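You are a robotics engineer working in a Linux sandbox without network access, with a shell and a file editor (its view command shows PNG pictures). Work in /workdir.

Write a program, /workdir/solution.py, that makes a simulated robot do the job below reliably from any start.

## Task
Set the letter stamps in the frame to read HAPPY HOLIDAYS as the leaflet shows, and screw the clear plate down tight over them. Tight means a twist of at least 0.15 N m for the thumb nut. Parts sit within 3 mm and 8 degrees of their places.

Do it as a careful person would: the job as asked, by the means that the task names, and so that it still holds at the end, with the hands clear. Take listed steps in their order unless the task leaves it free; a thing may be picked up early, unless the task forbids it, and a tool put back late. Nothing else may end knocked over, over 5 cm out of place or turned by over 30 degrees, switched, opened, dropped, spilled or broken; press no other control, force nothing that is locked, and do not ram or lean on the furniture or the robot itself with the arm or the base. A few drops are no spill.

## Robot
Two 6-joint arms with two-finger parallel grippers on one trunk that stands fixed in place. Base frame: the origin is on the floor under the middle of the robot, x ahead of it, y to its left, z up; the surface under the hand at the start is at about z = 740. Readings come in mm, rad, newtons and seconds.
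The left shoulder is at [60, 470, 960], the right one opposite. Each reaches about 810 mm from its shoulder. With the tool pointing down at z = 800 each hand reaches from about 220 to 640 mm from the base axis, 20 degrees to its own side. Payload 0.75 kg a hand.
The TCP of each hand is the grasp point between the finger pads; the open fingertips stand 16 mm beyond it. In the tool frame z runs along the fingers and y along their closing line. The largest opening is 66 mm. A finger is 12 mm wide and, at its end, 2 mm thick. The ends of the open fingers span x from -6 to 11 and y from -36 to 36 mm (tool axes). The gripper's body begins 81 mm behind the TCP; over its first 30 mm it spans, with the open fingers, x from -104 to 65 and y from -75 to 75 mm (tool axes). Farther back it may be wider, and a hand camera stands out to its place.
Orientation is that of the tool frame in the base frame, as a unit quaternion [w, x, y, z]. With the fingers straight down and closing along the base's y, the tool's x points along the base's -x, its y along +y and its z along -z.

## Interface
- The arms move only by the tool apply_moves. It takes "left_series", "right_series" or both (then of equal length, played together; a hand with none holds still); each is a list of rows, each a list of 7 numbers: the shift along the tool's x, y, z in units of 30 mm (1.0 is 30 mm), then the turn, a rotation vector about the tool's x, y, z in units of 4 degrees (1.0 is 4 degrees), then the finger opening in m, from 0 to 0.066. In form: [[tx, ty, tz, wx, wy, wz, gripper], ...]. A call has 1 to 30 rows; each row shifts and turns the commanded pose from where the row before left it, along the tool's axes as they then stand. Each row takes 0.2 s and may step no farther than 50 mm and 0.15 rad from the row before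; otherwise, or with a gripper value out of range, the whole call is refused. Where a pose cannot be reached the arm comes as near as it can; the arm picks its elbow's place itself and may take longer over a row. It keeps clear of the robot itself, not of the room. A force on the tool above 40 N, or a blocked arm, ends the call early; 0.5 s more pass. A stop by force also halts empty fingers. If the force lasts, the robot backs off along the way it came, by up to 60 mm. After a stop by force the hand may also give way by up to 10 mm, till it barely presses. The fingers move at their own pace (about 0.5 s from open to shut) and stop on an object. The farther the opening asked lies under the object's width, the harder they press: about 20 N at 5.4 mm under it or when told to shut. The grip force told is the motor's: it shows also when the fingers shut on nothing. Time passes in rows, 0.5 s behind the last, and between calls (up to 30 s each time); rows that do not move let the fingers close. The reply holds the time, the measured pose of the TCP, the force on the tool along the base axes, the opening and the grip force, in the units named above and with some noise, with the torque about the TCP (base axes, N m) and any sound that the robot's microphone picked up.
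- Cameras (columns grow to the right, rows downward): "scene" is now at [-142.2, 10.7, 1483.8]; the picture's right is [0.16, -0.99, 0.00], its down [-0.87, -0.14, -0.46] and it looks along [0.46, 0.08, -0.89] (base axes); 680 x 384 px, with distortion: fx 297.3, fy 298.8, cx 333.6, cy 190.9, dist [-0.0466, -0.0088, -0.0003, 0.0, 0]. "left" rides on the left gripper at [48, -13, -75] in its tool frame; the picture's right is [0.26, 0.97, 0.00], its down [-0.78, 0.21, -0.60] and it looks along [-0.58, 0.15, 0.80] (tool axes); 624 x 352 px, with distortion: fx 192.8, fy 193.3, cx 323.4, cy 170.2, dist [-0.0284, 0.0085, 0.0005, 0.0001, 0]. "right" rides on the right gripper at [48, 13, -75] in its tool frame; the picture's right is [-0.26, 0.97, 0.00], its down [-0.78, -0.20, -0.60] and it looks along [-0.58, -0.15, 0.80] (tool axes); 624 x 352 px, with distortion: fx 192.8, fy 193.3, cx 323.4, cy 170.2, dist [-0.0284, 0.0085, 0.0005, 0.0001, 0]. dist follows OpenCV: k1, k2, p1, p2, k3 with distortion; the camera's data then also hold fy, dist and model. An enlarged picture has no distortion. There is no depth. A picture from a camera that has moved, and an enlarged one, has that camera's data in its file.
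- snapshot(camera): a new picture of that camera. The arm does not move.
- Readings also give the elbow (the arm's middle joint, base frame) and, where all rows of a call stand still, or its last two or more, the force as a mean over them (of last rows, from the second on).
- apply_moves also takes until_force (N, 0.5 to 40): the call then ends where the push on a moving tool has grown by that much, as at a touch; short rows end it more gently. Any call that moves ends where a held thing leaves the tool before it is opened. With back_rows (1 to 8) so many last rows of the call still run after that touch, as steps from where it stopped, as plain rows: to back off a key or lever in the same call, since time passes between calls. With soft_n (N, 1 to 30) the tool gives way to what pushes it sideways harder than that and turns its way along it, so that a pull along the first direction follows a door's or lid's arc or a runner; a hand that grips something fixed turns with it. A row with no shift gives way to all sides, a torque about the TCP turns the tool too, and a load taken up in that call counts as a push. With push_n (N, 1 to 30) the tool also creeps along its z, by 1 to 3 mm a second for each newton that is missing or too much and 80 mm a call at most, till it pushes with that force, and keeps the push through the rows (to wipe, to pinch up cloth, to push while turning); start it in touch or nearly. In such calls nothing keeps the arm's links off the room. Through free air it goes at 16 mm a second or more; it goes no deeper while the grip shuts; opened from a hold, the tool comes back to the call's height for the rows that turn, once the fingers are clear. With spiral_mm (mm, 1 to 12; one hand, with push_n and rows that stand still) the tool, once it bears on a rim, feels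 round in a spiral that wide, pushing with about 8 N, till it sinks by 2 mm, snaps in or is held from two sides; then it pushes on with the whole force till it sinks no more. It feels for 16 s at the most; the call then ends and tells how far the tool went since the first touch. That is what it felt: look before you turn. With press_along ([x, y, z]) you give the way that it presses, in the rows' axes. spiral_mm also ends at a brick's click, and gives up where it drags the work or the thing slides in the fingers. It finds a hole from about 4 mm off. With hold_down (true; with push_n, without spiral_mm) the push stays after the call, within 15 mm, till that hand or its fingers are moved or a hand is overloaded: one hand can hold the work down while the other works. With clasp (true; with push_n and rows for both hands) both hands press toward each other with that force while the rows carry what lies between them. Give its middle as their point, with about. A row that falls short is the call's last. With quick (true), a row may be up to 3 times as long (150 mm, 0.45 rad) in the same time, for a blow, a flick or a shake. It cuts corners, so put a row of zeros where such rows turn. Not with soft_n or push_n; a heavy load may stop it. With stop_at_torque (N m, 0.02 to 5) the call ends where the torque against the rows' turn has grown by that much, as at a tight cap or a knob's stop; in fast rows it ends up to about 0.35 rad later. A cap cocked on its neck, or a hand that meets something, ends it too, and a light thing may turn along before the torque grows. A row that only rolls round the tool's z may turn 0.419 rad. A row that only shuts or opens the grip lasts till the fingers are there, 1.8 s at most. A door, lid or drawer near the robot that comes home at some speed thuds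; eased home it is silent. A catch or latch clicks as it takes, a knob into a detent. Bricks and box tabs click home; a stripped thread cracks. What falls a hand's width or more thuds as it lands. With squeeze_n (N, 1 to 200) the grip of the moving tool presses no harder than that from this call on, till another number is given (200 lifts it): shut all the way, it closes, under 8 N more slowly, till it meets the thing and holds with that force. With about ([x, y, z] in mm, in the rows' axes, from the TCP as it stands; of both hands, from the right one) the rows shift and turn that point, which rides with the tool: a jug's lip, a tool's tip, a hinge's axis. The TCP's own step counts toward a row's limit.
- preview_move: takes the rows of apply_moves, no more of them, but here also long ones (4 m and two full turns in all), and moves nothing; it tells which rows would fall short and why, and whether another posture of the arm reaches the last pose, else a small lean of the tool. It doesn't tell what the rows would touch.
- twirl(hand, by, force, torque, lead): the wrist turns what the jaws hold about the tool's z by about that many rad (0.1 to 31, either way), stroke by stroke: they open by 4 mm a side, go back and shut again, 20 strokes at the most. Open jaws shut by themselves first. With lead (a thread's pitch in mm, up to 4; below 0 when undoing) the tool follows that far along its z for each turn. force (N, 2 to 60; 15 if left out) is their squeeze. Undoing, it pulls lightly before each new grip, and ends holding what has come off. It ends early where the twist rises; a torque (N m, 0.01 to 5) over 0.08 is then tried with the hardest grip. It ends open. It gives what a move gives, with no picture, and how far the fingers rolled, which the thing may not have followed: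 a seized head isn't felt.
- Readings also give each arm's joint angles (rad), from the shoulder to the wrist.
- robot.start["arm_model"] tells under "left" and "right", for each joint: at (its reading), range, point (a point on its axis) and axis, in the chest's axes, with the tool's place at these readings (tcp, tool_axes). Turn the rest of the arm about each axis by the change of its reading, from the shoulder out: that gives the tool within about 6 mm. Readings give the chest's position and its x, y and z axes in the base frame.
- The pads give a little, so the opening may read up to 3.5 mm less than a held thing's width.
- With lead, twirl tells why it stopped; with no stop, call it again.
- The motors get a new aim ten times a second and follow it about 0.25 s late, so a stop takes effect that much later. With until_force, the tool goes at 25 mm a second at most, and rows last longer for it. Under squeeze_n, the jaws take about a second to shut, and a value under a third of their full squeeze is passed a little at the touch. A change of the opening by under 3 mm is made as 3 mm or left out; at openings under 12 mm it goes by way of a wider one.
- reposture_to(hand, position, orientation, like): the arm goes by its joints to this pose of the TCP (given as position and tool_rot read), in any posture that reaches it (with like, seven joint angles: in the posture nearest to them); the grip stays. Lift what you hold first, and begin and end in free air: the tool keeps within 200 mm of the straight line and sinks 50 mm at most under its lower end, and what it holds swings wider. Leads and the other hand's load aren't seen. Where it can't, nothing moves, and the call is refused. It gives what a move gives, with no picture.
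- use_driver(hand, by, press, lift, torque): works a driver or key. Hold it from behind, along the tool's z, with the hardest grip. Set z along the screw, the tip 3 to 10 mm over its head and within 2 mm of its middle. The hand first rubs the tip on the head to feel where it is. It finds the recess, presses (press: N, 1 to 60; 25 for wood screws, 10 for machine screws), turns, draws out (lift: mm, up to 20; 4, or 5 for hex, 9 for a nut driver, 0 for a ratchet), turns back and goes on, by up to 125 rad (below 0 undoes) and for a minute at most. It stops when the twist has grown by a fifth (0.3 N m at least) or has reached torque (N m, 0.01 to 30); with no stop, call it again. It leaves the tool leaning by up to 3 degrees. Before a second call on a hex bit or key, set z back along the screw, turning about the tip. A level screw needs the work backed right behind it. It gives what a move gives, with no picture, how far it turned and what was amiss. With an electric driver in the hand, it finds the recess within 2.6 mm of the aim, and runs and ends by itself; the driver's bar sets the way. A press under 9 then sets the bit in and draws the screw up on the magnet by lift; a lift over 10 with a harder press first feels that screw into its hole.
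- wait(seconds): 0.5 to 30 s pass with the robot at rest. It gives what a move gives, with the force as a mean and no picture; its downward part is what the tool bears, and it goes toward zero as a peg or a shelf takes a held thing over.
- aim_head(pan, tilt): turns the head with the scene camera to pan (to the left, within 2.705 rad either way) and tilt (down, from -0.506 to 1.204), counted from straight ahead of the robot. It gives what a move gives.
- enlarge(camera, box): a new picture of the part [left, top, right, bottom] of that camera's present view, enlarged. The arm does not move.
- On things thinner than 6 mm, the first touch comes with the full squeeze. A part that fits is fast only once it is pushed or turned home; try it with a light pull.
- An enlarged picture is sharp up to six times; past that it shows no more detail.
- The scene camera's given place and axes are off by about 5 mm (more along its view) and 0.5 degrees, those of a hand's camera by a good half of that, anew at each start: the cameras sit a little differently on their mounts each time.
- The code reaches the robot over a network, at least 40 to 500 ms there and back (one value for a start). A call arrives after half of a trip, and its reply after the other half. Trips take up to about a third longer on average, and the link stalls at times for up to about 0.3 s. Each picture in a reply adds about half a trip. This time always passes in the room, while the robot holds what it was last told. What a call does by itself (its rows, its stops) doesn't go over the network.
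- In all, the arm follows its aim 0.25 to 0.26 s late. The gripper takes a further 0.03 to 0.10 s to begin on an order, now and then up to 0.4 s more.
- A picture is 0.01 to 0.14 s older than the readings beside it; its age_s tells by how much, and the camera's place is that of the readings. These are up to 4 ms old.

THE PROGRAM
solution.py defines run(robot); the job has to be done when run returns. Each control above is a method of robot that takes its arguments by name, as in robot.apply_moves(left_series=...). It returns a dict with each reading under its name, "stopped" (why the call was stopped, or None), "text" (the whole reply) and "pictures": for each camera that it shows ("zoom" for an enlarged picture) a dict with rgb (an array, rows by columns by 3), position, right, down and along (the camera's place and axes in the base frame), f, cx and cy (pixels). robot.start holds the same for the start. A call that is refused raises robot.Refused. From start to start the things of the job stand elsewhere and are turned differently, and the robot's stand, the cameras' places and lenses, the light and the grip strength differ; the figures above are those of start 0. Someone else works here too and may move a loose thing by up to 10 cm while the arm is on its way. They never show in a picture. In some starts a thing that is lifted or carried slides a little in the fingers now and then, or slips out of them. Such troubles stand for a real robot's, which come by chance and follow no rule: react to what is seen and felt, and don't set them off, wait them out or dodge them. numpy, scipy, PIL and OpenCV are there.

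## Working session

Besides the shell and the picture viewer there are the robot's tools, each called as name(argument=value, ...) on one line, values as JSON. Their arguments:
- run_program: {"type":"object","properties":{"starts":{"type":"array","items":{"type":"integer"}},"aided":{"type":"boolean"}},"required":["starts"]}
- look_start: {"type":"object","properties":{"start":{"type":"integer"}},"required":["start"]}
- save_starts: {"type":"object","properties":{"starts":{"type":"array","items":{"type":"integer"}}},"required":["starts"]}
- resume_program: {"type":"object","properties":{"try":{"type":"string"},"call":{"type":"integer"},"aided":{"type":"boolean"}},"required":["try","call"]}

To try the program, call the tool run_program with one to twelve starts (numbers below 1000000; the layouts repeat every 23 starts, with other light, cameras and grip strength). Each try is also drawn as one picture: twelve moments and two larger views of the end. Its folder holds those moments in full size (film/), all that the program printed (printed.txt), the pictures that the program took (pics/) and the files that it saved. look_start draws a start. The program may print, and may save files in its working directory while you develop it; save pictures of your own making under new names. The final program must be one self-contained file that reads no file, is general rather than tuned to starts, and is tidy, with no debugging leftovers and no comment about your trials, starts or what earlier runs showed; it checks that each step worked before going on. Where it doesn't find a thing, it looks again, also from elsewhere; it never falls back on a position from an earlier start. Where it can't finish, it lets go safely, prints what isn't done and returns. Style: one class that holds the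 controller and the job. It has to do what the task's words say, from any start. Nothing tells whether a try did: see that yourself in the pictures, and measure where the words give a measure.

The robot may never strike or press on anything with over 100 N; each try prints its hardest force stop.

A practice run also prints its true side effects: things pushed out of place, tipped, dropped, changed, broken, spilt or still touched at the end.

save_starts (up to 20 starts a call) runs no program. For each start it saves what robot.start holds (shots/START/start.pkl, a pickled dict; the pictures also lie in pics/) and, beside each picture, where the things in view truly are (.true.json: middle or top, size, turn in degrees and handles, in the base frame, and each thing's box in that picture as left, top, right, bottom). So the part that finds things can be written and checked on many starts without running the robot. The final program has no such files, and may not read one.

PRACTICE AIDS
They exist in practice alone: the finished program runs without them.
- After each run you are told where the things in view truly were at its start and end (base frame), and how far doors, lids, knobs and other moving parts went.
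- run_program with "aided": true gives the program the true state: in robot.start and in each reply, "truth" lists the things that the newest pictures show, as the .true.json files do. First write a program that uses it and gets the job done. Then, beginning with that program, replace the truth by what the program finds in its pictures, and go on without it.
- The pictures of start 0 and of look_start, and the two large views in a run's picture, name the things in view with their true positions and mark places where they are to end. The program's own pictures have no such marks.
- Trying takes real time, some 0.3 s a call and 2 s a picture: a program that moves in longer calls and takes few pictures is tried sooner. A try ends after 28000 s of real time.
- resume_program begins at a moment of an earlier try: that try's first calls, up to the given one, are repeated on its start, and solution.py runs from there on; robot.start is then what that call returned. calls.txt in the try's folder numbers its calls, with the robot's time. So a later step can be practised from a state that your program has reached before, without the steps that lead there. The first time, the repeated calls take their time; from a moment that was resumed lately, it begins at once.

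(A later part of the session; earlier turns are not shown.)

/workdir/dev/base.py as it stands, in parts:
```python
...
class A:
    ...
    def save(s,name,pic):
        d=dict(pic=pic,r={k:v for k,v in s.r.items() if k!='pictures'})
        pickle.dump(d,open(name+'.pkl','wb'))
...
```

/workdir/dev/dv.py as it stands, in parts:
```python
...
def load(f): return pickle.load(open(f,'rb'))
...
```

run_program(starts=[116,117,118,119,120,121,122,123,124,125], aided=false)

```text
start 116: the program ran to its end; ended at 1501 s after 705 calls; force stops 0; side effects: none; picture: runs/044_start116/film.png
truly, at the start (base frame, mm): stamp frame middle [506.0, 11.0, 764.0], turned 132.0 degrees; red letter stamp middle [465.0, 165.0, 755.0], turned 127.0 degrees; red letter stamp middle [600.0, 304.0, 764.0], turned -90.0 degrees; blue letter stamp middle [600.0, 256.0, 764.0], turned -90.0 degrees; green letter stamp middle [444.0, 431.0, 755.0], turned 150.0 degrees; green letter stamp middle [596.0, 420.0, 755.0], turned 40.0 degrees; yellow letter stamp middle [550.0, 304.0, 764.0], turned -90.0 degrees; purple letter stamp middle [550.0, 256.0, 764.0], turned -90.0 degrees; orange letter stamp middle [380.0, 398.0, 755.0], turned 115.0 degrees; pink letter stamp middle [402.0, 289.0, 755.0], turned -180.0 degrees; pink letter stamp middle [500.0, 304.0, 764.0], turned -90.0 degrees; teal letter stamp middle [500.0, 256.0, 764.0], turned -90.0 degrees; brown letter stamp middle [676.0, 250.0, 755.0], turned -1.0 degrees; brown letter stamp middle [723.0, -216.0, 755.0], turned -98.0 degrees; clear keeper plate middle [586.0, -244.0, 774.0], turned -89.0 degrees; thumb nut middle [350.0, -114.0, 747.0], turned -137.0 degrees
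truly, at the end (base frame, mm): stamp frame middle [337.0, 45.0, 764.0], turned 96.0 degrees; red letter stamp middle [354.0, 78.0, 757.0], turned 96.0 degrees; red letter stamp middle [319.0, 22.0, 757.0], turned 96.0 degrees; blue letter stamp middle [356.0, 57.0, 757.0], turned 96.0 degrees; green letter stamp middle [364.0, -26.0, 757.0], turned 96.0 degrees; green letter stamp middle [321.0, 1.0, 757.0], turned 96.0 degrees; yellow letter stamp middle [358.0, 37.0, 757.0], turned 96.0 degrees; purple letter stamp middle [360.0, 16.0, 757.0], turned 96.0 degrees; orange letter stamp middle [362.0, -5.0, 757.0], turned -84.0 degrees; pink letter stamp middle [315.0, 64.0, 757.0], turned 96.0 degrees; pink letter stamp middle [317.0, 43.0, 757.0], turned 96.0 degrees; teal letter stamp middle [349.0, 120.0, 757.0], turned 96.0 degrees; brown letter stamp middle [313.0, 85.0, 757.0], turned 96.0 degrees; brown letter stamp middle [351.0, 99.0, 757.0], turned 96.0 degrees; clear keeper plate middle [337.0, 46.0, 786.0], turned -84.0 degrees; thumb nut middle [347.0, -54.0, 784.0], turned -149.0 degrees
Done. Twist on the nuts: 0.23 N m, 0.24 N m

start 117: the program ran to its end; ended at 1331 s after 726 calls; force stops 0; side effects: none; picture: runs/044_start117/film.png
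truly, at the start (base frame, mm): stamp frame middle [511.0, 10.0, 764.0], turned -135.0 degrees; red letter stamp middle [527.0, 151.0, 755.0], turned 10.0 degrees; red letter stamp middle [600.0, 304.0, 764.0], turned -90.0 degrees; blue letter stamp middle [600.0, 256.0, 764.0], turned -90.0 degrees; green letter stamp middle [675.0, 232.0, 755.0], turned -46.0 degrees; green letter stamp middle [390.0, 246.0, 755.0], turned -71.0 degrees; yellow letter stamp middle [550.0, 304.0, 764.0], turned -90.0 degrees; purple letter stamp middle [550.0, 256.0, 764.0], turned -90.0 degrees; orange letter stamp middle [658.0, 108.0, 755.0], turned -20.0 degrees; pink letter stamp middle [611.0, 150.0, 755.0], turned -73.0 degrees; pink letter stamp middle [500.0, 304.0, 764.0], turned -90.0 degrees; teal letter stamp middle [500.0, 256.0, 764.0], turned -90.0 degrees; brown letter stamp middle [462.0, 437.0, 755.0], turned -149.0 degrees; brown letter stamp middle [686.0, -255.0, 755.0], turned -153.0 degrees; clear keeper plate middle [580.0, -240.0, 774.0], turned -90.0 degrees; thumb nut middle [424.0, -336.0, 747.0], turned 172.0 degrees
truly, at the end (base frame, mm): stamp frame middle [333.0, 65.0, 764.0], turned -94.0 degrees; red letter stamp middle [311.0, 35.0, 757.0], turned -94.0 degrees; red letter stamp middle [354.0, 85.0, 757.0], turned -94.0 degrees; blue letter stamp middle [312.0, 56.0, 757.0], turned -94.0 degrees; green letter stamp middle [318.0, 140.0, 757.0], turned -94.0 degrees; green letter stamp middle [355.0, 106.0, 757.0], turned -94.0 degrees; yellow letter stamp middle [313.0, 77.0, 757.0], turned -94.0 degrees; purple letter stamp middle [315.0, 98.0, 757.0], turned -94.0 degrees; orange letter stamp middle [316.0, 119.0, 757.0], turned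 86.0 degrees; pink letter stamp middle [352.0, 43.0, 757.0], turned -93.0 degrees; pink letter stamp middle [353.0, 64.0, 757.0], turned -94.0 degrees; teal letter stamp middle [309.0, -7.0, 757.0], turned -94.0 degrees; brown letter stamp middle [350.0, 22.0, 757.0], turned -94.0 degrees; brown letter stamp middle [310.0, 14.0, 757.0], turned -94.0 degrees; clear keeper plate middle [332.0, 65.0, 786.0], turned -94.0 degrees; thumb nut middle [340.0, 165.0, 784.0], turned 126.0 degrees
Done. Twist on the nuts: 0.24 N m, 0.24 N m

start 118: the program ran to its end; ended at 1235 s after 681 calls; force stops 0; side effects: none; picture: runs/044_start118/film.png
truly, at the start (base frame, mm): stamp frame middle [494.0, 45.0, 764.0], turned 6.0 degrees; red letter stamp middle [449.0, 237.0, 755.0], turned 7.0 degrees; red letter stamp middle [600.0, 304.0, 764.0], turned -90.0 degrees; blue letter stamp middle [600.0, 256.0, 764.0], turned -90.0 degrees; green letter stamp middle [474.0, 131.0, 755.0], turned 46.0 degrees; green letter stamp middle [439.0, 303.0, 755.0], turned 57.0 degrees; yellow letter stamp middle [550.0, 304.0, 764.0], turned -90.0 degrees; purple letter stamp middle [550.0, 256.0, 764.0], turned -90.0 degrees; orange letter stamp middle [559.0, -45.0, 755.0], turned -104.0 degrees; pink letter stamp middle [344.0, 216.0, 755.0], turned -111.0 degrees; pink letter stamp middle [500.0, 304.0, 764.0], turned -90.0 degrees; teal letter stamp middle [500.0, 256.0, 764.0], turned -90.0 degrees; brown letter stamp middle [330.0, 129.0, 755.0], turned -99.0 degrees; brown letter stamp middle [681.0, -301.0, 755.0], turned -10.0 degrees; clear keeper plate middle [580.0, -240.0, 774.0], turned -90.0 degrees; thumb nut middle [427.0, -311.0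, 747.0], turned -12.0 degrees
truly, at the end (base frame, mm): stamp frame middle [333.0, 38.0, 764.0], turned 87.0 degrees; red letter stamp middle [355.0, 68.0, 757.0], turned 87.0 degrees; red letter stamp middle [312.0, 18.0, 757.0], turned 87.0 degrees; blue letter stamp middle [354.0, 47.0, 757.0], turned 87.0 degrees; green letter stamp middle [311.0, -3.0, 757.0], turned 87.0 degrees; green letter stamp middle [349.0, -36.0, 757.0], turned 87.0 degrees; yellow letter stamp middle [353.0, 26.0, 757.0], turned 87.0 degrees; purple letter stamp middle [352.0, 6.0, 757.0], turned 87.0 degrees; orange letter stamp middle [350.0, -15.0, 757.0], turned -93.0 degrees; pink letter stamp middle [314.0, 60.0, 757.0], turned 87.0 degrees; pink letter stamp middle [313.0, 39.0, 757.0], turned 87.0 degrees; teal letter stamp middle [357.0, 110.0, 757.0], turned 87.0 degrees; brown letter stamp middle [315.0, 81.0, 757.0], turned 87.0 degrees; brown letter stamp middle [356.0, 89.0, 757.0], turned 87.0 degrees; clear keeper plate middle [333.0, 39.0, 786.0], turned 87.0 degrees; thumb nut middle [328.0, -62.0, 784.0], turned 49.0 degrees
Done. Twist on the nuts: 0.25 N m, 0.24 N m

start 119: the program ran to its end; ended at 1667 s after 792 calls; force stops 0; side effects: none; picture: runs/044_start119/film.png
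truly, at the start (base frame, mm): stamp frame middle [537.0, 25.0, 764.0], turned -86.0 degrees; red letter stamp middle [380.0, 119.0, 755.0], turned -76.0 degrees; red letter stamp middle [600.0, 304.0, 764.0], turned -90.0 degrees; blue letter stamp middle [600.0, 256.0, 764.0], turned -90.0 degrees; green letter stamp middle [554.0, 424.0, 755.0], turned -62.0 degrees; green letter stamp middle [642.0, 430.0, 755.0], turned -7.0 degrees; yellow letter stamp middle [550.0, 304.0, 764.0], turned -90.0 degrees; purple letter stamp middle [550.0, 256.0, 764.0], turned -90.0 degrees; orange letter stamp middle [430.0, 80.0, 755.0], turned 99.0 degrees; pink letter stamp middle [350.0, 210.0, 755.0], turned 157.0 degrees; pink letter stamp middle [500.0, 304.0, 764.0], turned -90.0 degrees; teal letter stamp middle [500.0, 256.0, 764.0], turned -90.0 degrees; brown letter stamp middle [616.0, -71.0, 755.0], turned 86.0 degrees; brown letter stamp middle [453.0, 10.0, 755.0], turned 108.0 degrees; clear keeper plate middle [580.0, -240.0, 774.0], turned -90.0 degrees; thumb nut middle [400.0, -350.0, 747.0], turned 77.0 degrees
truly, at the end (base frame, mm): stamp frame middle [344.0, 38.0, 764.0], turned -94.0 degrees; red letter stamp middle [322.0, 8.0, 757.0], turned -93.0 degrees; red letter stamp middle [365.0, 57.0, 757.0], turned -94.0 degrees; blue letter stamp middle [323.0, 29.0, 757.0], turned -94.0 degrees; green letter stamp middle [329.0, 112.0, 757.0], turned -94.0 degrees; yellow letter stamp middle [325.0, 49.0, 757.0], turned -94.0 degrees; purple letter stamp middle [326.0, 71.0, 757.0], turned -94.0 degrees; orange letter stamp middle [327.0, 91.0, 757.0], turned -94.0 degrees; pink letter stamp middle [362.0, 16.0, 757.0], turned -94.0 degrees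; pink letter stamp middle [364.0, 37.0, 757.0], turned -94.0 degrees; teal letter stamp middle [319.0, -34.0, 757.0], turned -94.0 degrees; brown letter stamp middle [361.0, -5.0, 757.0], turned -94.0 degrees; brown letter stamp middle [320.0, -13.0, 757.0], turned -94.0 degrees; clear keeper plate middle [343.0, 37.0, 786.0], turned 86.0 degrees; thumb nut middle [351.0, 138.0, 784.0], turned 122.0 degrees; thumb nut middle [337.0, -62.0, 784.0], turned 139.0 degrees
Done. Twist on the nuts: 0.23 N m, 0.24 N m

start 120: the program ran to its end; ended at 1401 s after 709 calls; force stops 0; side effects: none; picture: runs/044_start120/film.png
truly, at the start (base frame, mm): stamp frame middle [492.0, 59.0, 764.0], turned 80.0 degrees; red letter stamp middle [613.0, 489.0, 755.0], turned 105.0 degrees; red letter stamp middle [600.0, 354.0, 764.0], turned -90.0 degrees; blue letter stamp middle [600.0, 306.0, 764.0], turned -90.0 degrees; green letter stamp middle [321.0, 211.0, 755.0], turned 18.0 degrees; green letter stamp middle [662.0, 212.0, 755.0], turned 161.0 degrees; yellow letter stamp middle [550.0, 354.0, 764.0], turned -90.0 degrees; purple letter stamp middle [550.0, 306.0, 764.0], turned -90.0 degrees; orange letter stamp middle [621.0, 111.0, 755.0], turned 36.0 degrees; pink letter stamp middle [345.0, 286.0, 755.0], turned 15.0 degrees; pink letter stamp middle [500.0, 354.0, 764.0], turned -90.0 degrees; teal letter stamp middle [500.0, 306.0, 764.0], turned -90.0 degrees; brown letter stamp middle [395.0, 178.0, 755.0], turned -153.0 degrees; brown letter stamp middle [543.0, -109.0, 763.0], turned -44.0 degrees; clear keeper plate middle [603.0, -218.0, 774.0], turned -96.0 degrees; thumb nut middle [307.0, -34.0, 747.0], turned 122.0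 degrees
truly, at the end (base frame, mm): stamp frame middle [334.0, 63.0, 764.0], turned 81.0 degrees; red letter stamp middle [359.0, 92.0, 757.0], turned 81.0 degrees; red letter stamp middle [312.0, 46.0, 757.0], turned 81.0 degrees; blue letter stamp middle [356.0, 71.0, 757.0], turned 81.0 degrees; green letter stamp middle [308.0, 25.0, 757.0], turned 81.0 degrees; green letter stamp middle [342.0, -12.0, 757.0], turned 81.0 degrees; yellow letter stamp middle [353.0, 50.0, 757.0], turned 82.0 degrees; purple letter stamp middle [349.0, 29.0, 757.0], turned 81.0 degrees; orange letter stamp middle [346.0, 9.0, 757.0], turned 81.0 degrees; pink letter stamp middle [318.0, 87.0, 757.0], turned 81.0 degrees; pink letter stamp middle [315.0, 67.0, 757.0], turned 81.0 degrees; teal letter stamp middle [365.0, 133.0, 757.0], turned 81.0 degrees; brown letter stamp middle [321.0, 108.0, 757.0], turned 80.0 degrees; brown letter stamp middle [362.0, 112.0, 757.0], turned 81.0 degrees; clear keeper plate middle [334.0, 64.0, 786.0], turned -99.0 degrees; thumb nut middle [350.0, 162.0, 784.0], turned -2.0 degrees
Done. Twist on the nuts: 0.24 N m, 0.25 N m

start 121: the program ran to its end; ended at 1314 s after 704 calls; force stops 0; side effects: none; picture: runs/044_start121/film.png
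truly, at the start (base frame, mm): stamp frame middle [498.0, 35.0, 764.0], turned 170.0 degrees; red letter stamp middle [594.0, 449.0, 755.0], turned 32.0 degrees; red letter stamp middle [600.0, 304.0, 764.0], turned -90.0 degrees; blue letter stamp middle [600.0, 256.0, 764.0], turned -90.0 degrees; green letter stamp middle [417.0, 321.0, 755.0], turned 75.0 degrees; green letter stamp middle [394.0, 151.0, 755.0], turned 56.0 degrees; yellow letter stamp middle [550.0, 304.0, 764.0], turned -90.0 degrees; purple letter stamp middle [550.0, 256.0, 764.0], turned -90.0 degrees; orange letter stamp middle [540.0, 431.0, 755.0], turned 66.0 degrees; pink letter stamp middle [733.0, 333.0, 755.0], turned 120.0 degrees; pink letter stamp middle [500.0, 304.0, 764.0], turned -90.0 degrees; teal letter stamp middle [500.0, 256.0, 764.0], turned -90.0 degrees; brown letter stamp middle [767.0, 406.0, 755.0], turned 51.0 degrees; brown letter stamp middle [493.0, -58.0, 755.0], turned 156.0 degrees; clear keeper plate middle [607.0, -233.0, 774.0], turned -97.0 degrees; thumb nut middle [387.0, -319.0, 747.0], turned -100.0 degrees
truly, at the end (base frame, mm): stamp frame middle [336.0, 57.0, 764.0], turned 90.0 degrees; red letter stamp middle [357.0, 89.0, 757.0], turned 90.0 degrees; red letter stamp middle [317.0, 36.0, 757.0], turned 90.0 degrees; blue letter stamp middle [357.0, 68.0, 757.0], turned 90.0 degrees; green letter stamp middle [356.0, -16.0, 757.0], turned 91.0 degrees; green letter stamp middle [317.0, 16.0, 757.0], turned 90.0 degrees; yellow letter stamp middle [357.0, 47.0, 757.0], turned -90.0 degrees; purple letter stamp middle [356.0, 26.0, 757.0], turned 90.0 degrees; orange letter stamp middle [357.0, 5.0, 757.0], turned -90.0 degrees; pink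 letter stamp middle [316.0, 78.0, 757.0], turned 90.0 degrees; pink letter stamp middle [317.0, 57.0, 757.0], turned 90.0 degrees; teal letter stamp middle [356.0, 131.0, 757.0], turned 90.0 degrees; brown letter stamp middle [356.0, 110.0, 757.0], turned 90.0 degrees; brown letter stamp middle [316.0, 99.0, 757.0], turned 90.0 degrees; clear keeper plate middle [337.0, 58.0, 786.0], turned -90.0 degrees; thumb nut middle [337.0, -43.0, 784.0], turned -117.0 degrees
Done. Twist on the nuts: 0.25 N m, 0.25 N m

start 122: the program ran to its end; ended at 1429 s after 732 calls; force stops 0; side effects: none; picture: runs/044_start122/film.png
truly, at the start (base frame, mm): stamp frame middle [539.0, 75.0, 764.0], turned -90.0 degrees; red letter stamp middle [424.0, 269.0, 755.0], turned -24.0 degrees; red letter stamp middle [600.0, 354.0, 764.0], turned -90.0 degrees; blue letter stamp middle [600.0, 306.0, 764.0], turned -90.0 degrees; green letter stamp middle [410.0, 510.0, 755.0], turned 21.0 degrees; green letter stamp middle [388.0, 368.0, 755.0], turned -39.0 degrees; yellow letter stamp middle [550.0, 354.0, 764.0], turned -90.0 degrees; purple letter stamp middle [550.0, 306.0, 764.0], turned -90.0 degrees; orange letter stamp middle [412.0, -29.0, 755.0], turned -47.0 degrees; pink letter stamp middle [618.0, 73.0, 755.0], turned -135.0 degrees; pink letter stamp middle [500.0, 354.0, 764.0], turned -90.0 degrees; teal letter stamp middle [500.0, 306.0, 764.0], turned -90.0 degrees; brown letter stamp middle [497.0, 468.0, 755.0], turned -93.0 degrees; brown letter stamp middle [382.0, -297.0, 755.0], turned -104.0 degrees; clear keeper plate middle [563.0, -192.0, 774.0], turned -98.0 degrees; thumb nut middle [391.0, -178.0, 747.0], turned -162.0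 degrees
truly, at the end (base frame, mm): stamp frame middle [354.0, 52.0, 764.0], turned -90.0 degrees; red letter stamp middle [334.0, 20.0, 757.0], turned -90.0 degrees; red letter stamp middle [374.0, 73.0, 757.0], turned -90.0 degrees; blue letter stamp middle [334.0, 41.0, 757.0], turned -90.0 degrees; green letter stamp middle [334.0, 125.0, 757.0], turned -89.0 degrees; green letter stamp middle [374.0, 94.0, 757.0], turned -90.0 degrees; yellow letter stamp middle [334.0, 62.0, 757.0], turned 91.0 degrees; purple letter stamp middle [334.0, 83.0, 757.0], turned -90.0 degrees; orange letter stamp middle [334.0, 104.0, 757.0], turned 90.0 degrees; pink letter stamp middle [374.0, 52.0, 757.0], turned -90.0 degrees; teal letter stamp middle [334.0, -22.0, 757.0], turned -90.0 degrees; brown letter stamp middle [374.0, 10.0, 757.0], turned -89.0 degrees; brown letter stamp middle [334.0, -1.0, 757.0], turned -89.0 degrees; clear keeper plate middle [354.0, 51.0, 786.0], turned -90.0 degrees; thumb nut middle [354.0, 152.0, 784.0], turned 157.0 degrees; thumb nut middle [355.0, -48.0, 784.0], turned 110.0 degrees
Done. Twist on the nuts: 0.23 N m, 0.24 N m

start 123: the program ran to its end; ended at 1313 s after 662 calls; force stops 0; side effects: none; picture: runs/044_start123/film.png
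truly, at the start (base frame, mm): stamp frame middle [545.0, 15.0, 764.0], turned -1.0 degrees; red letter stamp middle [412.0, 95.0, 755.0], turned 165.0 degrees; red letter stamp middle [600.0, 304.0, 764.0], turned -90.0 degrees; blue letter stamp middle [600.0, 256.0, 764.0], turned -90.0 degrees; green letter stamp middle [313.0, 215.0, 755.0], turned -94.0 degrees; green letter stamp middle [392.0, 416.0, 755.0], turned -171.0 degrees; yellow letter stamp middle [550.0, 304.0, 764.0], turned -90.0 degrees; purple letter stamp middle [550.0, 256.0, 764.0], turned -90.0 degrees; orange letter stamp middle [518.0, 131.0, 755.0], turned 144.0 degrees; pink letter stamp middle [640.0, 314.0, 755.0], turned 119.0 degrees; pink letter stamp middle [500.0, 304.0, 764.0], turned -90.0 degrees; teal letter stamp middle [500.0, 256.0, 764.0], turned -90.0 degrees; brown letter stamp middle [662.0, 150.0, 755.0], turned 139.0 degrees; brown letter stamp middle [423.0, -277.0, 755.0], turned 25.0 degrees; clear keeper plate middle [591.0, -263.0, 774.0], turned -94.0 degrees; thumb nut middle [394.0, -164.0, 747.0], turned 100.0 degrees
truly, at the end (base frame, mm): stamp frame middle [343.0, 22.0, 764.0], turned 87.0 degrees; red letter stamp middle [364.0, 52.0, 757.0], turned 87.0 degrees; red letter stamp middle [322.0, 2.0, 757.0], turned 87.0 degrees; blue letter stamp middle [364.0, 31.0, 757.0], turned 87.0 degrees; green letter stamp middle [360.0, -52.0, 757.0], turned 87.0 degrees; green letter stamp middle [321.0, -19.0, 757.0], turned 88.0 degrees; yellow letter stamp middle [363.0, 10.0, 757.0], turned 87.0 degrees; orange letter stamp middle [361.0, -31.0, 757.0], turned -93.0 degrees; pink letter stamp middle [324.0, 43.0, 757.0], turned 88.0 degrees;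 pink letter stamp middle [323.0, 23.0, 757.0], turned 87.0 degrees; teal letter stamp middle [366.0, 94.0, 757.0], turned 87.0 degrees; brown letter stamp middle [365.0, 73.0, 757.0], turned 87.0 degrees; brown letter stamp middle [325.0, 64.0, 757.0], turned 87.0 degrees; clear keeper plate middle [343.0, 23.0, 786.0], turned 87.0 degrees; thumb nut middle [347.0, 122.0, 784.0], turned 21.0 degrees; thumb nut middle [338.0, -78.0, 784.0], turned 81.0 degrees
Done. Twist on the nuts: 0.32 N m, 0.23 N m

start 124: the program ran to its end; ended at 1108 s after 625 calls; force stops 0; side effects: none; picture: runs/044_start124/film.png
truly, at the start (base frame, mm): stamp frame middle [494.0, 119.0, 764.0], turned -109.0 degrees; red letter stamp middle [460.0, 565.0, 755.0], turned -85.0 degrees; red letter stamp middle [600.0, 404.0, 764.0], turned -90.0 degrees; blue letter stamp middle [600.0, 356.0, 764.0], turned -90.0 degrees; green letter stamp middle [617.0, 127.0, 755.0], turned -71.0 degrees; green letter stamp middle [358.0, 519.0, 755.0], turned 20.0 degrees; yellow letter stamp middle [550.0, 404.0, 764.0], turned -90.0 degrees; purple letter stamp middle [550.0, 356.0, 764.0], turned -90.0 degrees; orange letter stamp middle [685.0, 390.0, 755.0], turned -12.0 degrees; pink letter stamp middle [382.0, 367.0, 755.0], turned -173.0 degrees; pink letter stamp middle [500.0, 404.0, 764.0], turned -90.0 degrees; teal letter stamp middle [500.0, 356.0, 764.0], turned -90.0 degrees; brown letter stamp middle [606.0, 230.0, 755.0], turned 24.0 degrees; brown letter stamp middle [583.0, -321.0, 755.0], turned 64.0 degrees; clear keeper plate middle [576.0, -137.0, 774.0], turned -88.0 degrees; thumb nut middle [670.0, -157.0, 747.0], turned -163.0 degrees
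truly, at the end (base frame, mm): stamp frame middle [335.0, 51.0, 764.0], turned -91.0 degrees; red letter stamp middle [314.0, 20.0, 757.0], turned -92.0 degrees; red letter stamp middle [355.0, 72.0, 757.0], turned -91.0 degrees; blue letter stamp middle [315.0, 41.0, 757.0], turned -91.0 degrees; green letter stamp middle [316.0, 125.0, 757.0], turned -91.0 degrees; green letter stamp middle [356.0, 93.0, 757.0], turned -91.0 degrees; yellow letter stamp middle [315.0, 62.0, 757.0], turned 89.0 degrees; purple letter stamp middle [316.0, 83.0, 757.0], turned -91.0 degrees; orange letter stamp middle [316.0, 104.0, 757.0], turned -92.0 degrees; pink letter stamp middle [354.0, 30.0, 757.0], turned -91.0 degrees; pink letter stamp middle [355.0, 51.0, 757.0], turned -91.0 degrees; teal letter stamp middle [314.0, -22.0, 757.0], turned -91.0 degrees; brown letter stamp middle [314.0, -1.0, 757.0], turned -91.0 degrees; brown letter stamp middle [354.0, 9.0, 757.0], turned -91.0 degrees; clear keeper plate middle [334.0, 51.0, 786.0], turned -91.0 degrees; thumb nut middle [333.0, -49.0, 784.0], turned -35.0 degrees
Done. Twist on the nuts: 0.25 N m, 0.23 N m

start 125: the program ran to its end; ended at 1366 s after 704 calls; force stops 0; side effects: none; picture: runs/044_start125/film.png
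truly, at the start (base frame, mm): stamp frame middle [520.0, 22.0, 764.0], turned -93.0 degrees; red letter stamp middle [359.0, 164.0, 755.0], turned -128.0 degrees; red letter stamp middle [600.0, 304.0, 764.0], turned -90.0 degrees; blue letter stamp middle [600.0, 256.0, 764.0], turned -90.0 degrees; green letter stamp middle [623.0, 114.0, 755.0], turned -3.0 degrees; green letter stamp middle [504.0, 426.0, 755.0], turned 126.0 degrees; yellow letter stamp middle [550.0, 304.0, 764.0], turned -90.0 degrees; purple letter stamp middle [550.0, 256.0, 764.0], turned -90.0 degrees; orange letter stamp middle [664.0, 179.0, 755.0], turned -15.0 degrees; pink letter stamp middle [684.0, 345.0, 755.0], turned -104.0 degrees; pink letter stamp middle [500.0, 304.0, 764.0], turned -90.0 degrees; teal letter stamp middle [500.0, 256.0, 764.0], turned -90.0 degrees; brown letter stamp middle [401.0, 314.0, 755.0], turned -4.0 degrees; brown letter stamp middle [431.0, 111.0, 755.0], turned -5.0 degrees; clear keeper plate middle [593.0, -253.0, 774.0], turned -92.0 degrees; thumb nut middle [422.0, -215.0, 747.0], turned 153.0 degrees
truly, at the end (base frame, mm): stamp frame middle [327.0, 57.0, 764.0], turned -83.0 degrees; red letter stamp middle [311.0, 23.0, 757.0], turned -82.0 degrees; red letter stamp middle [344.0, 80.0, 757.0], turned -83.0 degrees; blue letter stamp middle [309.0, 43.0, 757.0], turned -83.0 degrees; green letter stamp middle [298.0, 127.0, 757.0], turned -81.0 degrees; yellow letter stamp middle [306.0, 64.0, 757.0], turned 97.0 degrees; purple letter stamp middle [304.0, 85.0, 757.0], turned -83.0 degrees; orange letter stamp middle [301.0, 106.0, 757.0], turned 97.0 degrees; pink letter stamp middle [350.0, 38.0, 757.0], turned -84.0 degrees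; pink letter stamp middle [347.0, 59.0, 757.0], turned -83.0 degrees; teal letter stamp middle [317.0, -19.0, 757.0], turned -83.0 degrees; brown letter stamp middle [314.0, 2.0, 757.0], turned -82.0 degrees; brown letter stamp middle [352.0, 18.0, 757.0], turned -83.0 degrees; clear keeper plate middle [327.0, 56.0, 786.0], turned -83.0 degrees; thumb nut middle [340.0, -43.0, 784.0], turned -121.0 degrees; thumb nut middle [314.0, 156.0, 784.0], turned 152.0 degrees
Done. Twist on the nuts: 0.26 N m, 0.23 N m
```

```bash
cd /workdir && cmp solution.py dev/job.py && echo same; ls runs/044_start119 runs/044_start119/film; ls runs/044_start119/pics | tail -8; for s in 116 117 118 119 120 121 122 123 124 125; do echo "$s: $(cat runs/044_start$s/printed.txt | tail -3)"; done; ls tools
```

```text
same
runs/044_start119:
calls.txt
film
film.png
pics
printed.txt
solution.py

runs/044_start119/film:
00_0s.png
01_42s.png
02_98s.png
03_146s.png
04_247s.png
05_359s.png
06_593s.png
07_824s.png
08_1016s.png
09_1188s.png
10_1466s.png
11_1667s.png
821_zoom.json
821_zoom.png
829_zoom.json
829_zoom.png
836_zoom.json
836_zoom.png
849_zoom.json
849_zoom.png
116: Done. Twist on the nuts: 0.23 N m, 0.24 N m
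117: Done. Twist on the nuts: 0.24 N m, 0.24 N m
118: Done. Twist on the nuts: 0.25 N m, 0.24 N m
119: Done. Twist on the nuts: 0.23 N m, 0.24 N m
120: Done. Twist on the nuts: 0.24 N m, 0.25 N m
121: Done. Twist on the nuts: 0.25 N m, 0.25 N m
122: Done. Twist on the nuts: 0.23 N m, 0.24 N m
123: Done. Twist on the nuts: 0.32 N m, 0.23 N m
124: Done. Twist on the nuts: 0.25 N m, 0.23 N m
125: Done. Twist on the nuts: 0.26 N m, 0.23 N m
build.py
lay.py
lg.sh
ls.sh
mont.py
pm.py
sub.py
tb.sh
tidy.py
tr.py
```

View /workdir/runs/044_start119/film.png

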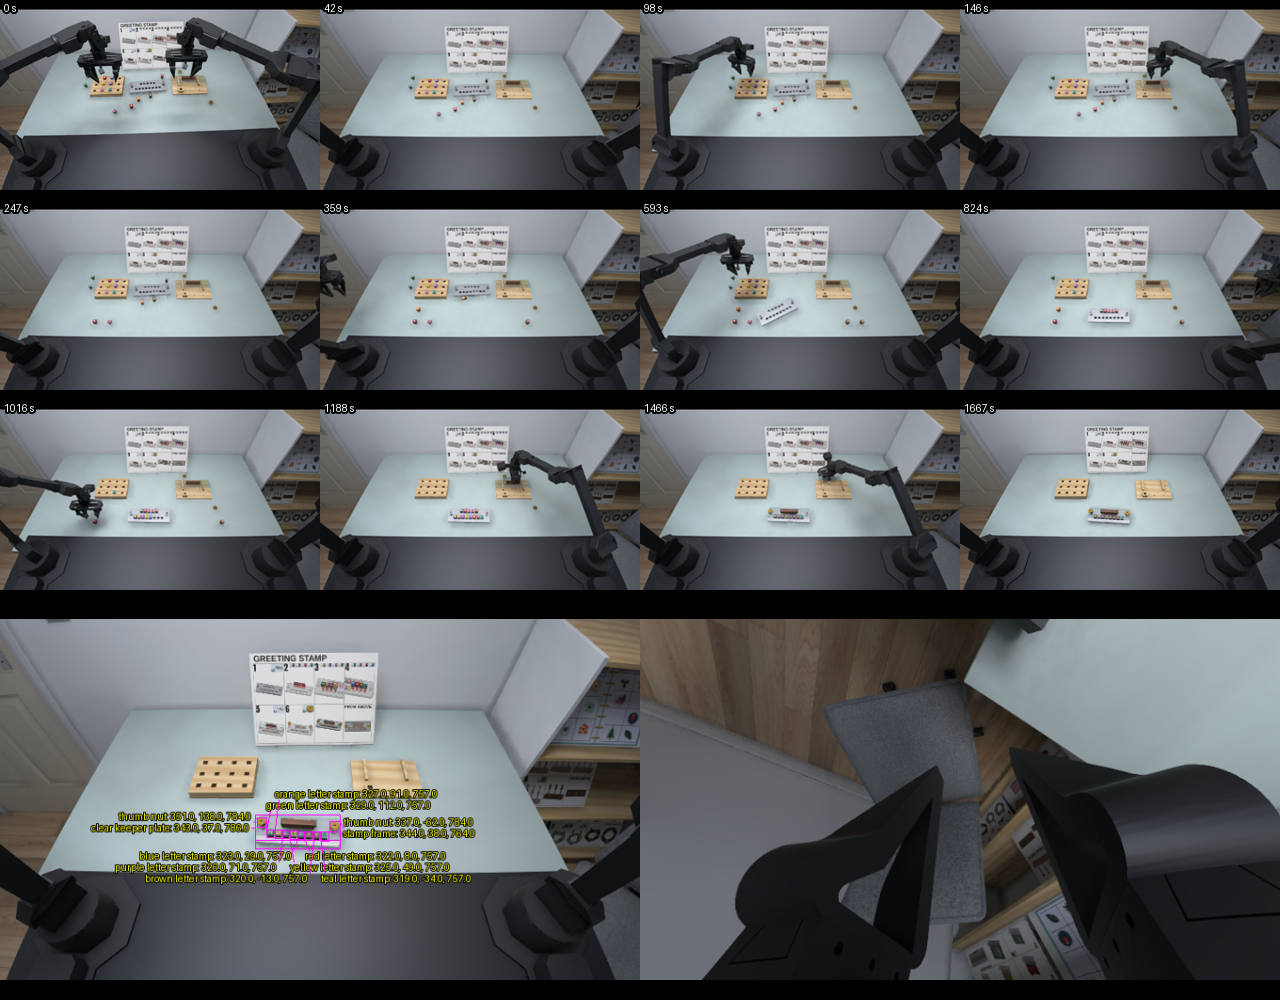

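```bash
cd /workdir && python3 - <<'E'
import glob, json, os, re
import numpy as np
from PIL import Image, ImageDraw
for s in (116,119):
    d=f'runs/044_start{s}'
    fs=sorted(glob.glob(d+'/pics/*.png'), key=lambda p:int(os.path.basename(p).split('_')[0]))
    print(s,len(fs))
    for f in fs[-26:]:
        j=json.load(open(f[:-4]+'.json'))
        print(os.path.basename(f), Image.open(f).size, {k:(np.round(v,2).tolist() if isinstance(v,(list,float)) else v) for k,v in j.items() if k in('position','along','f','time_s')})
E
tail -5 runs/044_start119/calls.txt | cut -c1-200
```

```text
116 160
578_zoom.png (624, 350) {'position': [327.1, -109.6, 906.4], 'along': [0.29, 0.66, -0.7], 'f': 552.8}
581_zoom.png (624, 350) {'position': [401.3, -47.2, 916.1], 'along': [-0.58, -0.03, -0.81], 'f': 805.4}
588_zoom.png (624, 350) {'position': [399.1, -41.4, 880.3], 'along': [-0.57, -0.11, -0.81], 'f': 663.5}
597_zoom.png (624, 350) {'position': [399.3, -41.8, 878.4], 'along': [-0.57, -0.11, -0.81], 'f': 661.5}
603_zoom.png (624, 350) {'position': [398.9, -41.8, 877.5], 'along': [-0.58, -0.11, -0.81], 'f': 657.0}
609_zoom.png (624, 350) {'position': [398.7, -41.7, 877.6], 'along': [-0.57, -0.11, -0.81], 'f': 661.5}
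615_zoom.png (624, 350) {'position': [397.0, -42.0, 875.9], 'along': [-0.57, -0.12, -0.81], 'f': 650.5}
625_zoom.png (624, 350) {'position': [396.9, -42.9, 875.5], 'along': [-0.57, -0.11, -0.81], 'f': 663.5}
635_zoom.png (624, 350) {'position': [395.6, -42.6, 874.7], 'along': [-0.57, -0.12, -0.81], 'f': 657.0}
643_zoom.png (624, 350) {'position': [371.8, -97.3, 873.6], 'along': [-0.28, 0.51, -0.81], 'f': 705.4}
654_zoom.png (624, 350) {'position': [365.5, -96.8, 909.5], 'along': [-0.24, 0.53, -0.81], 'f': 552.5}
658_zoom.png (624, 350) {'position': [357.5, -174.5, 841.1], 'along': [0.63, -0.66, -0.41], 'f': 828.0}
664_zoom.png (624, 350) {'position': [359.0, -176.1, 833.9], 'along': [0.62, -0.67, -0.41], 'f': 975.8}
667_zoom.png (624, 350) {'position': [303.1, 65.3, 868.9], 'along': [0.35, 0.85, -0.4], 'f': 344.5}
670_zoom.png (624, 350) {'position': [302.0, 62.2, 851.1], 'along': [0.35, 0.85, -0.4], 'f': 443.4}
676_zoom.png (624, 350) {'position': [303.0, 66.2, 880.2], 'along': [0.35, 0.85, -0.4], 'f': 488.2}
683_zoom.png (624, 350) {'position': [358.2, 102.6, 913.6], 'along': [-0.29, 0.52, -0.8], 'f': 891.8}
692_zoom.png (624, 350) {'position': [353.1, 97.5, 878.7], 'along': [-0.22, 0.55, -0.8], 'f': 721.7}
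700_zoom.png (624, 350) {'position': [352.8, 96.6, 877.6], 'along': [-0.22, 0.56, -0.8], 'f': 721.7}
708_zoom.png (624, 350) {'position': [352.4, 97.7, 877.1], 'along': [-0.23, 0.55, -0.8], 'f': 718.3}
716_zoom.png (624, 350) {'position': [351.2, 97.7, 876.4], 'along': [-0.22, 0.56, -0.8], 'f': 721.7}
723_zoom.png (624, 350) {'position': [350.8, 97.8, 875.0], 'along': [-0.23, 0.56, -0.8], 'f': 718.3}
733_zoom.png (624, 350) {'position': [349.1, 97.3, 874.0], 'along': [-0.23, 0.56, -0.8], 'f': 713.9}
743_zoom.png (624, 350) {'position': [347.7, 96.9, 873.7], 'along': [-0.22, 0.56, -0.8], 'f': 713.9}
750_zoom.png (624, 350) {'position': [301.3, 100.0, 872.1], 'along': [0.31, 0.52, -0.8], 'f': 714.6}
760_zoom.png (624, 350) {'position': [301.9, 103.0, 906.8], 'along': [0.34, 0.51, -0.79], 'f': 583.9}
119 178
672_zoom.png (624, 350) {'position': [269.5, 91.2, 883.4], 'along': [0.77, 0.5, -0.39], 'f': 550.9}
678_zoom.png (624, 350) {'position': [369.9, 96.4, 913.2], 'along': [-0.26, 0.54, -0.8], 'f': 855.5}
686_zoom.png (624, 350) {'position': [367.2, 90.6, 880.6], 'along': [-0.22, 0.55, -0.8], 'f': 721.7}
695_zoom.png (624, 350) {'position': [367.5, 90.3, 878.6], 'along': [-0.22, 0.56, -0.8], 'f': 713.9}
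701_zoom.png (624, 350) {'position': [367.9, 90.7, 876.9], 'along': [-0.22, 0.56, -0.8], 'f': 704.8}
707_zoom.png (624, 350) {'position': [368.1, 91.0, 877.0], 'along': [-0.22, 0.56, -0.8], 'f': 705.1}
713_zoom.png (624, 350) {'position': [369.2, 90.4, 877.0], 'along': [-0.22, 0.56, -0.8], 'f': 712.7}
720_zoom.png (624, 350) {'position': [369.8, 90.8, 875.1], 'along': [-0.22, 0.56, -0.8], 'f': 709.0}
730_zoom.png (624, 350) {'position': [370.9, 91.0, 873.9], 'along': [-0.23, 0.56, -0.8], 'f': 713.2}
736_zoom.png (624, 350) {'position': [309.2, 107.1, 872.9], 'along': [0.5, 0.37, -0.78], 'f': 753.7}
752_zoom.png (624, 350) {'position': [310.3, 113.1, 906.5], 'along': [0.53, 0.31, -0.79], 'f': 577.5}
758_zoom.png (624, 350) {'position': [579.7, -201.1, 840.4], 'along': [0.91, 0.05, -0.41], 'f': 798.9}
764_zoom.png (624, 350) {'position': [582.6, -203.4, 838.5], 'along': [0.91, 0.08, -0.4], 'f': 1005.2}
767_zoom.png (624, 350) {'position': [297.1, 11.5, 870.8], 'along': [0.51, -0.78, -0.37], 'f': 355.7}
770_zoom.png (624, 350) {'position': [296.2, 14.6, 854.1], 'along': [0.5, -0.79, -0.37], 'f': 431.7}
775_zoom.png (624, 350) {'position': [297.9, 15.0, 880.6], 'along': [0.5, -0.79, -0.37], 'f': 512.0}
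779_zoom.png (624, 350) {'position': [387.0, -37.4, 914.1], 'along': [-0.52, -0.28, -0.81], 'f': 881.0}
786_zoom.png (624, 350) {'position': [391.3, -47.4, 881.1], 'along': [-0.56, -0.15, -0.82], 'f': 713.9}
795_zoom.png (624, 350) {'position': [391.1, -47.9, 880.5], 'along': [-0.56, -0.14, -0.82], 'f': 714.6}
802_zoom.png (624, 350) {'position': [390.8, -48.0, 877.2], 'along': [-0.57, -0.15, -0.81], 'f': 698.9}
808_zoom.png (624, 350) {'position': [389.8, -47.4, 877.4], 'along': [-0.56, -0.15, -0.81], 'f': 705.4}
815_zoom.png (624, 350) {'position': [389.0, -47.7, 876.6], 'along': [-0.57, -0.15, -0.81], 'f': 698.9}
821_zoom.png (624, 350) {'position': [389.0, -47.4, 876.1], 'along': [-0.56, -0.15, -0.81], 'f': 713.9}
829_zoom.png (624, 350) {'position': [387.6, -47.6, 875.0], 'along': [-0.56, -0.15, -0.81], 'f': 706.4}
836_zoom.png (624, 350) {'position': [356.4, -106.7, 875.7], 'along': [-0.2, 0.53, -0.83], 'f': 727.9}
849_zoom.png (624, 350) {'position': [349.8, -104.0, 910.4], 'along': [-0.15, 0.55, -0.82], 'f': 547.6}
788 1654.1 s apply_moves
789 1654.3 s enlarge
790 1656.9 s apply_moves
791 1663.9 s apply_moves
792 1666.7 s apply_moves
```

```bash
cd /workdir && python3 - <<'E'
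import glob, json, os
import numpy as np
from PIL import Image, ImageDraw
W,H=416,234
def load(s):
    d=f'runs/044_start{s}'
    fs=sorted(glob.glob(d+'/pics/*.png'), key=lambda p:int(os.path.basename(p).split('_')[0]))
    return [(f,json.load(open(f[:-4]+'.json'))) for f in fs]
def aim(j,z=770):
    p,a=np.array(j['position']),np.array(j['along'])
    return p+a*(z-p[2])/a[2]
for name,starts in (('a',range(116,121)),('b',range(121,126))):
    sheet=Image.new('RGB',(3*W,5*H))
    for r,s in enumerate(starts):
        L=load(s)
        # last head close-up of the frame
        head=[(f,j) for f,j in L if 'zoom' in f and j['position'][2]>1300 and np.linalg.norm(aim(j)[:2]-[340,45])<60]
        # last hand view of each stud
        hand=[(f,j) for f,j in L if 'zoom' in f and j['position'][2]<1000]
        lo=[x for x in hand if np.linalg.norm(aim(x[1],785)[:2]-[340,-55])<60][-1]
        hi=[x for x in hand if np.linalg.norm(aim(x[1],785)[:2]-[340,145])<60][-1]
        print(s,[os.path.basename(f) for f,_ in head],os.path.basename(lo[0]),os.path.basename(hi[0]))
        for c,x in enumerate(([head[-1]] if head else [lo])+[lo,hi]):
            im=Image.open(x[0]).convert('RGB').resize((W,H),Image.LANCZOS)
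            ImageDraw.Draw(im).text((4,4),f'{s} {os.path.basename(x[0])}',fill=(255,255,0))
            sheet.paste(im,(c*W,r*H))
    sheet.save(f'view/r044_{name}.png')
E
```

```text
116 [] 654_zoom.png 760_zoom.png
117 [] 754_zoom.png 648_zoom.png
118 [] 633_zoom.png 734_zoom.png
119 [] 849_zoom.png 752_zoom.png
120 [] 654_zoom.png 763_zoom.png
121 [] 641_zoom.png 757_zoom.png
122 [] 785_zoom.png 623_zoom.png
123 [] 614_zoom.png 715_zoom.png
124 [] 675_zoom.png 573_zoom.png
125 [] 744_zoom.png 659_zoom.png
```

View /workdir/view/r044_a.png

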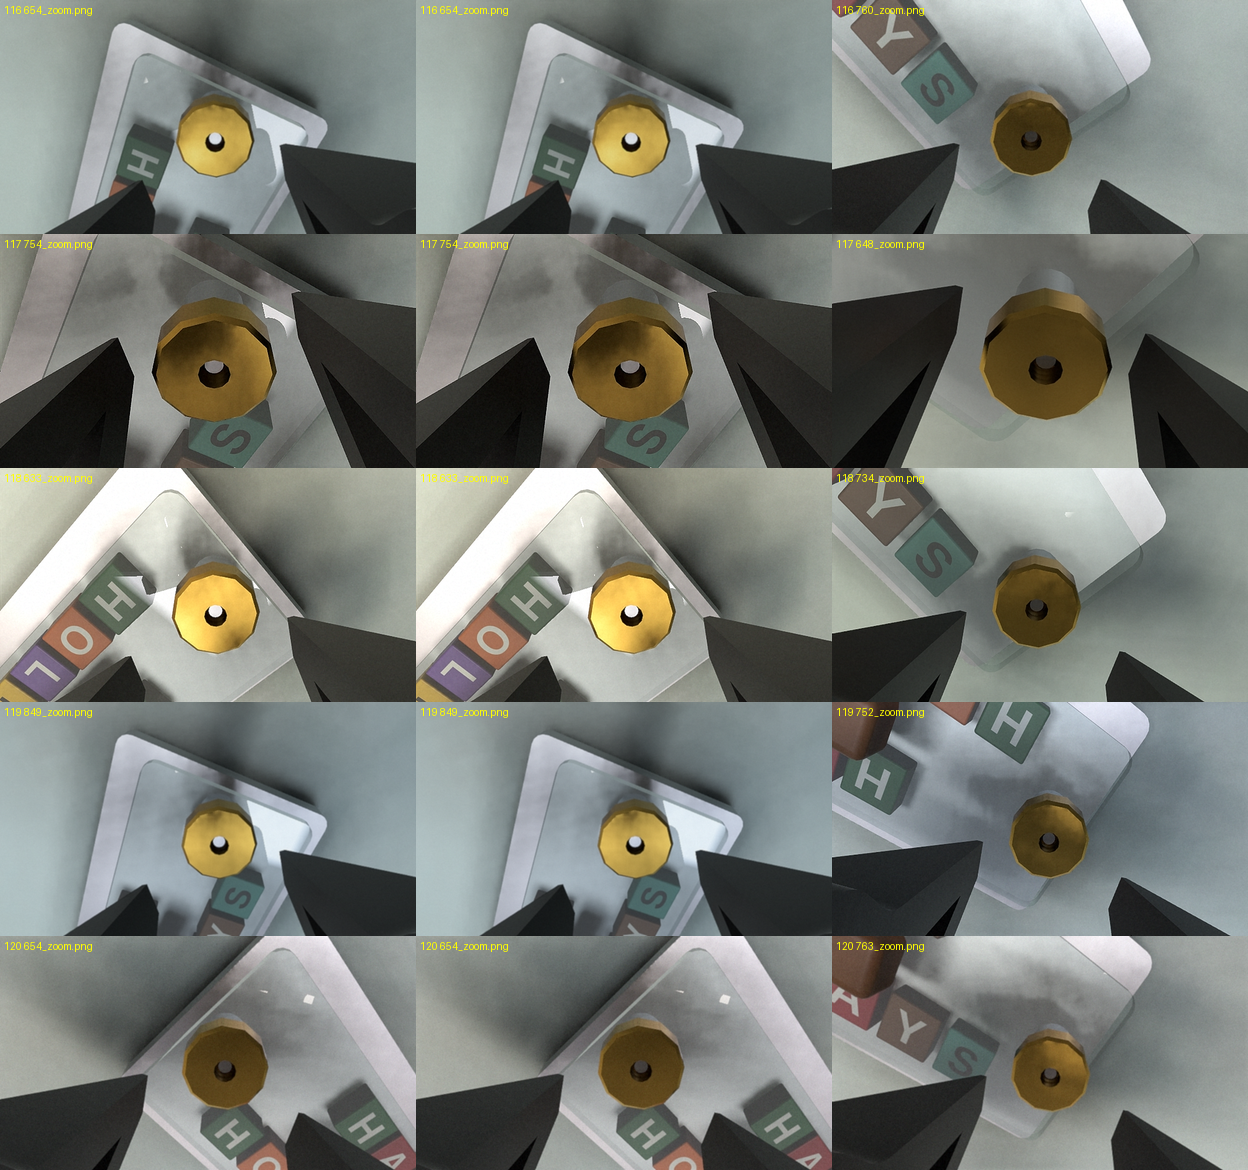

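View /workdir/view/r044_b.png

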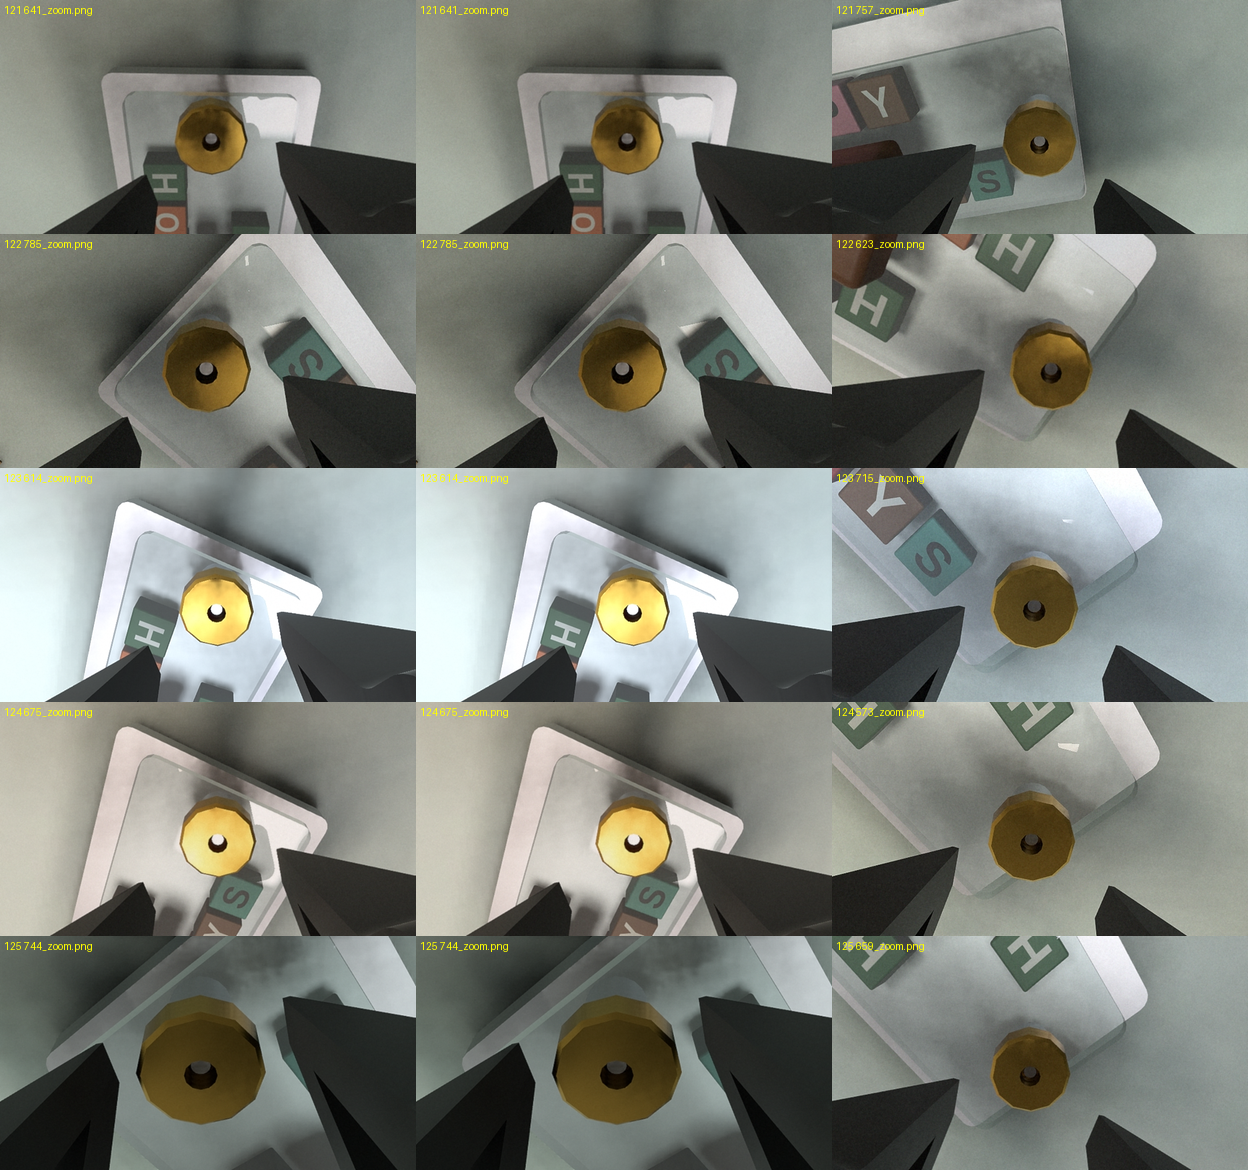

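```bash
cd /workdir && python3 - <<'E'
import glob, json, os
import numpy as np
from PIL import Image, ImageDraw
d='runs/044_start123'
fs=sorted(glob.glob(d+'/pics/*.png'), key=lambda p:int(os.path.basename(p).split('_')[0]))
L=[(f,json.load(open(f[:-4]+'.json'))) for f in fs]
P=np.array([362.,-10.,772.])
hits=[]
for f,j in L:
    v=P-np.array(j['position']); z=v@np.array(j['along'])
    if z<=0: continue
    w,h=Image.open(f).size
    u=(j['cx']+j['f']*(v@np.array(j['right']))/z, j['cy']+j['f']*(v@np.array(j['down']))/z)
    if 20<u[0]<w-20 and 20<u[1]<h-20 and j['f']/z>1.2: hits.append(f)
print([os.path.basename(f) for f in hits])
W,H=416,234
pick=hits[-9:]
sheet=Image.new('RGB',(3*W,3*H))
for i,f in enumerate(pick):
    im=Image.open(f).convert('RGB').resize((W,H),Image.LANCZOS)
    ImageDraw.Draw(im).text((4,4),os.path.basename(f),fill=(255,0,0))
    sheet.paste(im,(i%3*W,i//3*H))
sheet.save('view/r044_123.png')
E
grep -c "" runs/044_start1*/calls.txt; for s in 116 117 118 119 120 121 122 123 124 125; do cmp runs/044_start$s/solution.py solution.py; done
```

```text
['035_zoom.png', '151_zoom.png', '163_zoom.png', '179_zoom.png', '181_zoom.png', '189_zoom.png', '202_zoom.png', '204_zoom.png', '210_zoom.png', '223_zoom.png', '225_zoom.png', '327_zoom.png', '329_zoom.png', '338_zoom.png', '352_zoom.png', '354_zoom.png', '362_zoom.png', '365_zoom.png', '371_zoom.png', '383_zoom.png', '385_zoom.png', '393_zoom.png', '406_zoom.png', '409_zoom.png', '452_zoom.png', '455_zoom.png', '509_zoom.png', '512_zoom.png', '521_zoom.png', '532_zoom.png', '536_zoom.png']
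runs/044_start116/calls.txt:705
runs/044_start117/calls.txt:726
runs/044_start118/calls.txt:681
runs/044_start119/calls.txt:792
runs/044_start120/calls.txt:709
runs/044_start121/calls.txt:704
runs/044_start122/calls.txt:732
runs/044_start123/calls.txt:662
runs/044_start124/calls.txt:625
runs/044_start125/calls.txt:704
```

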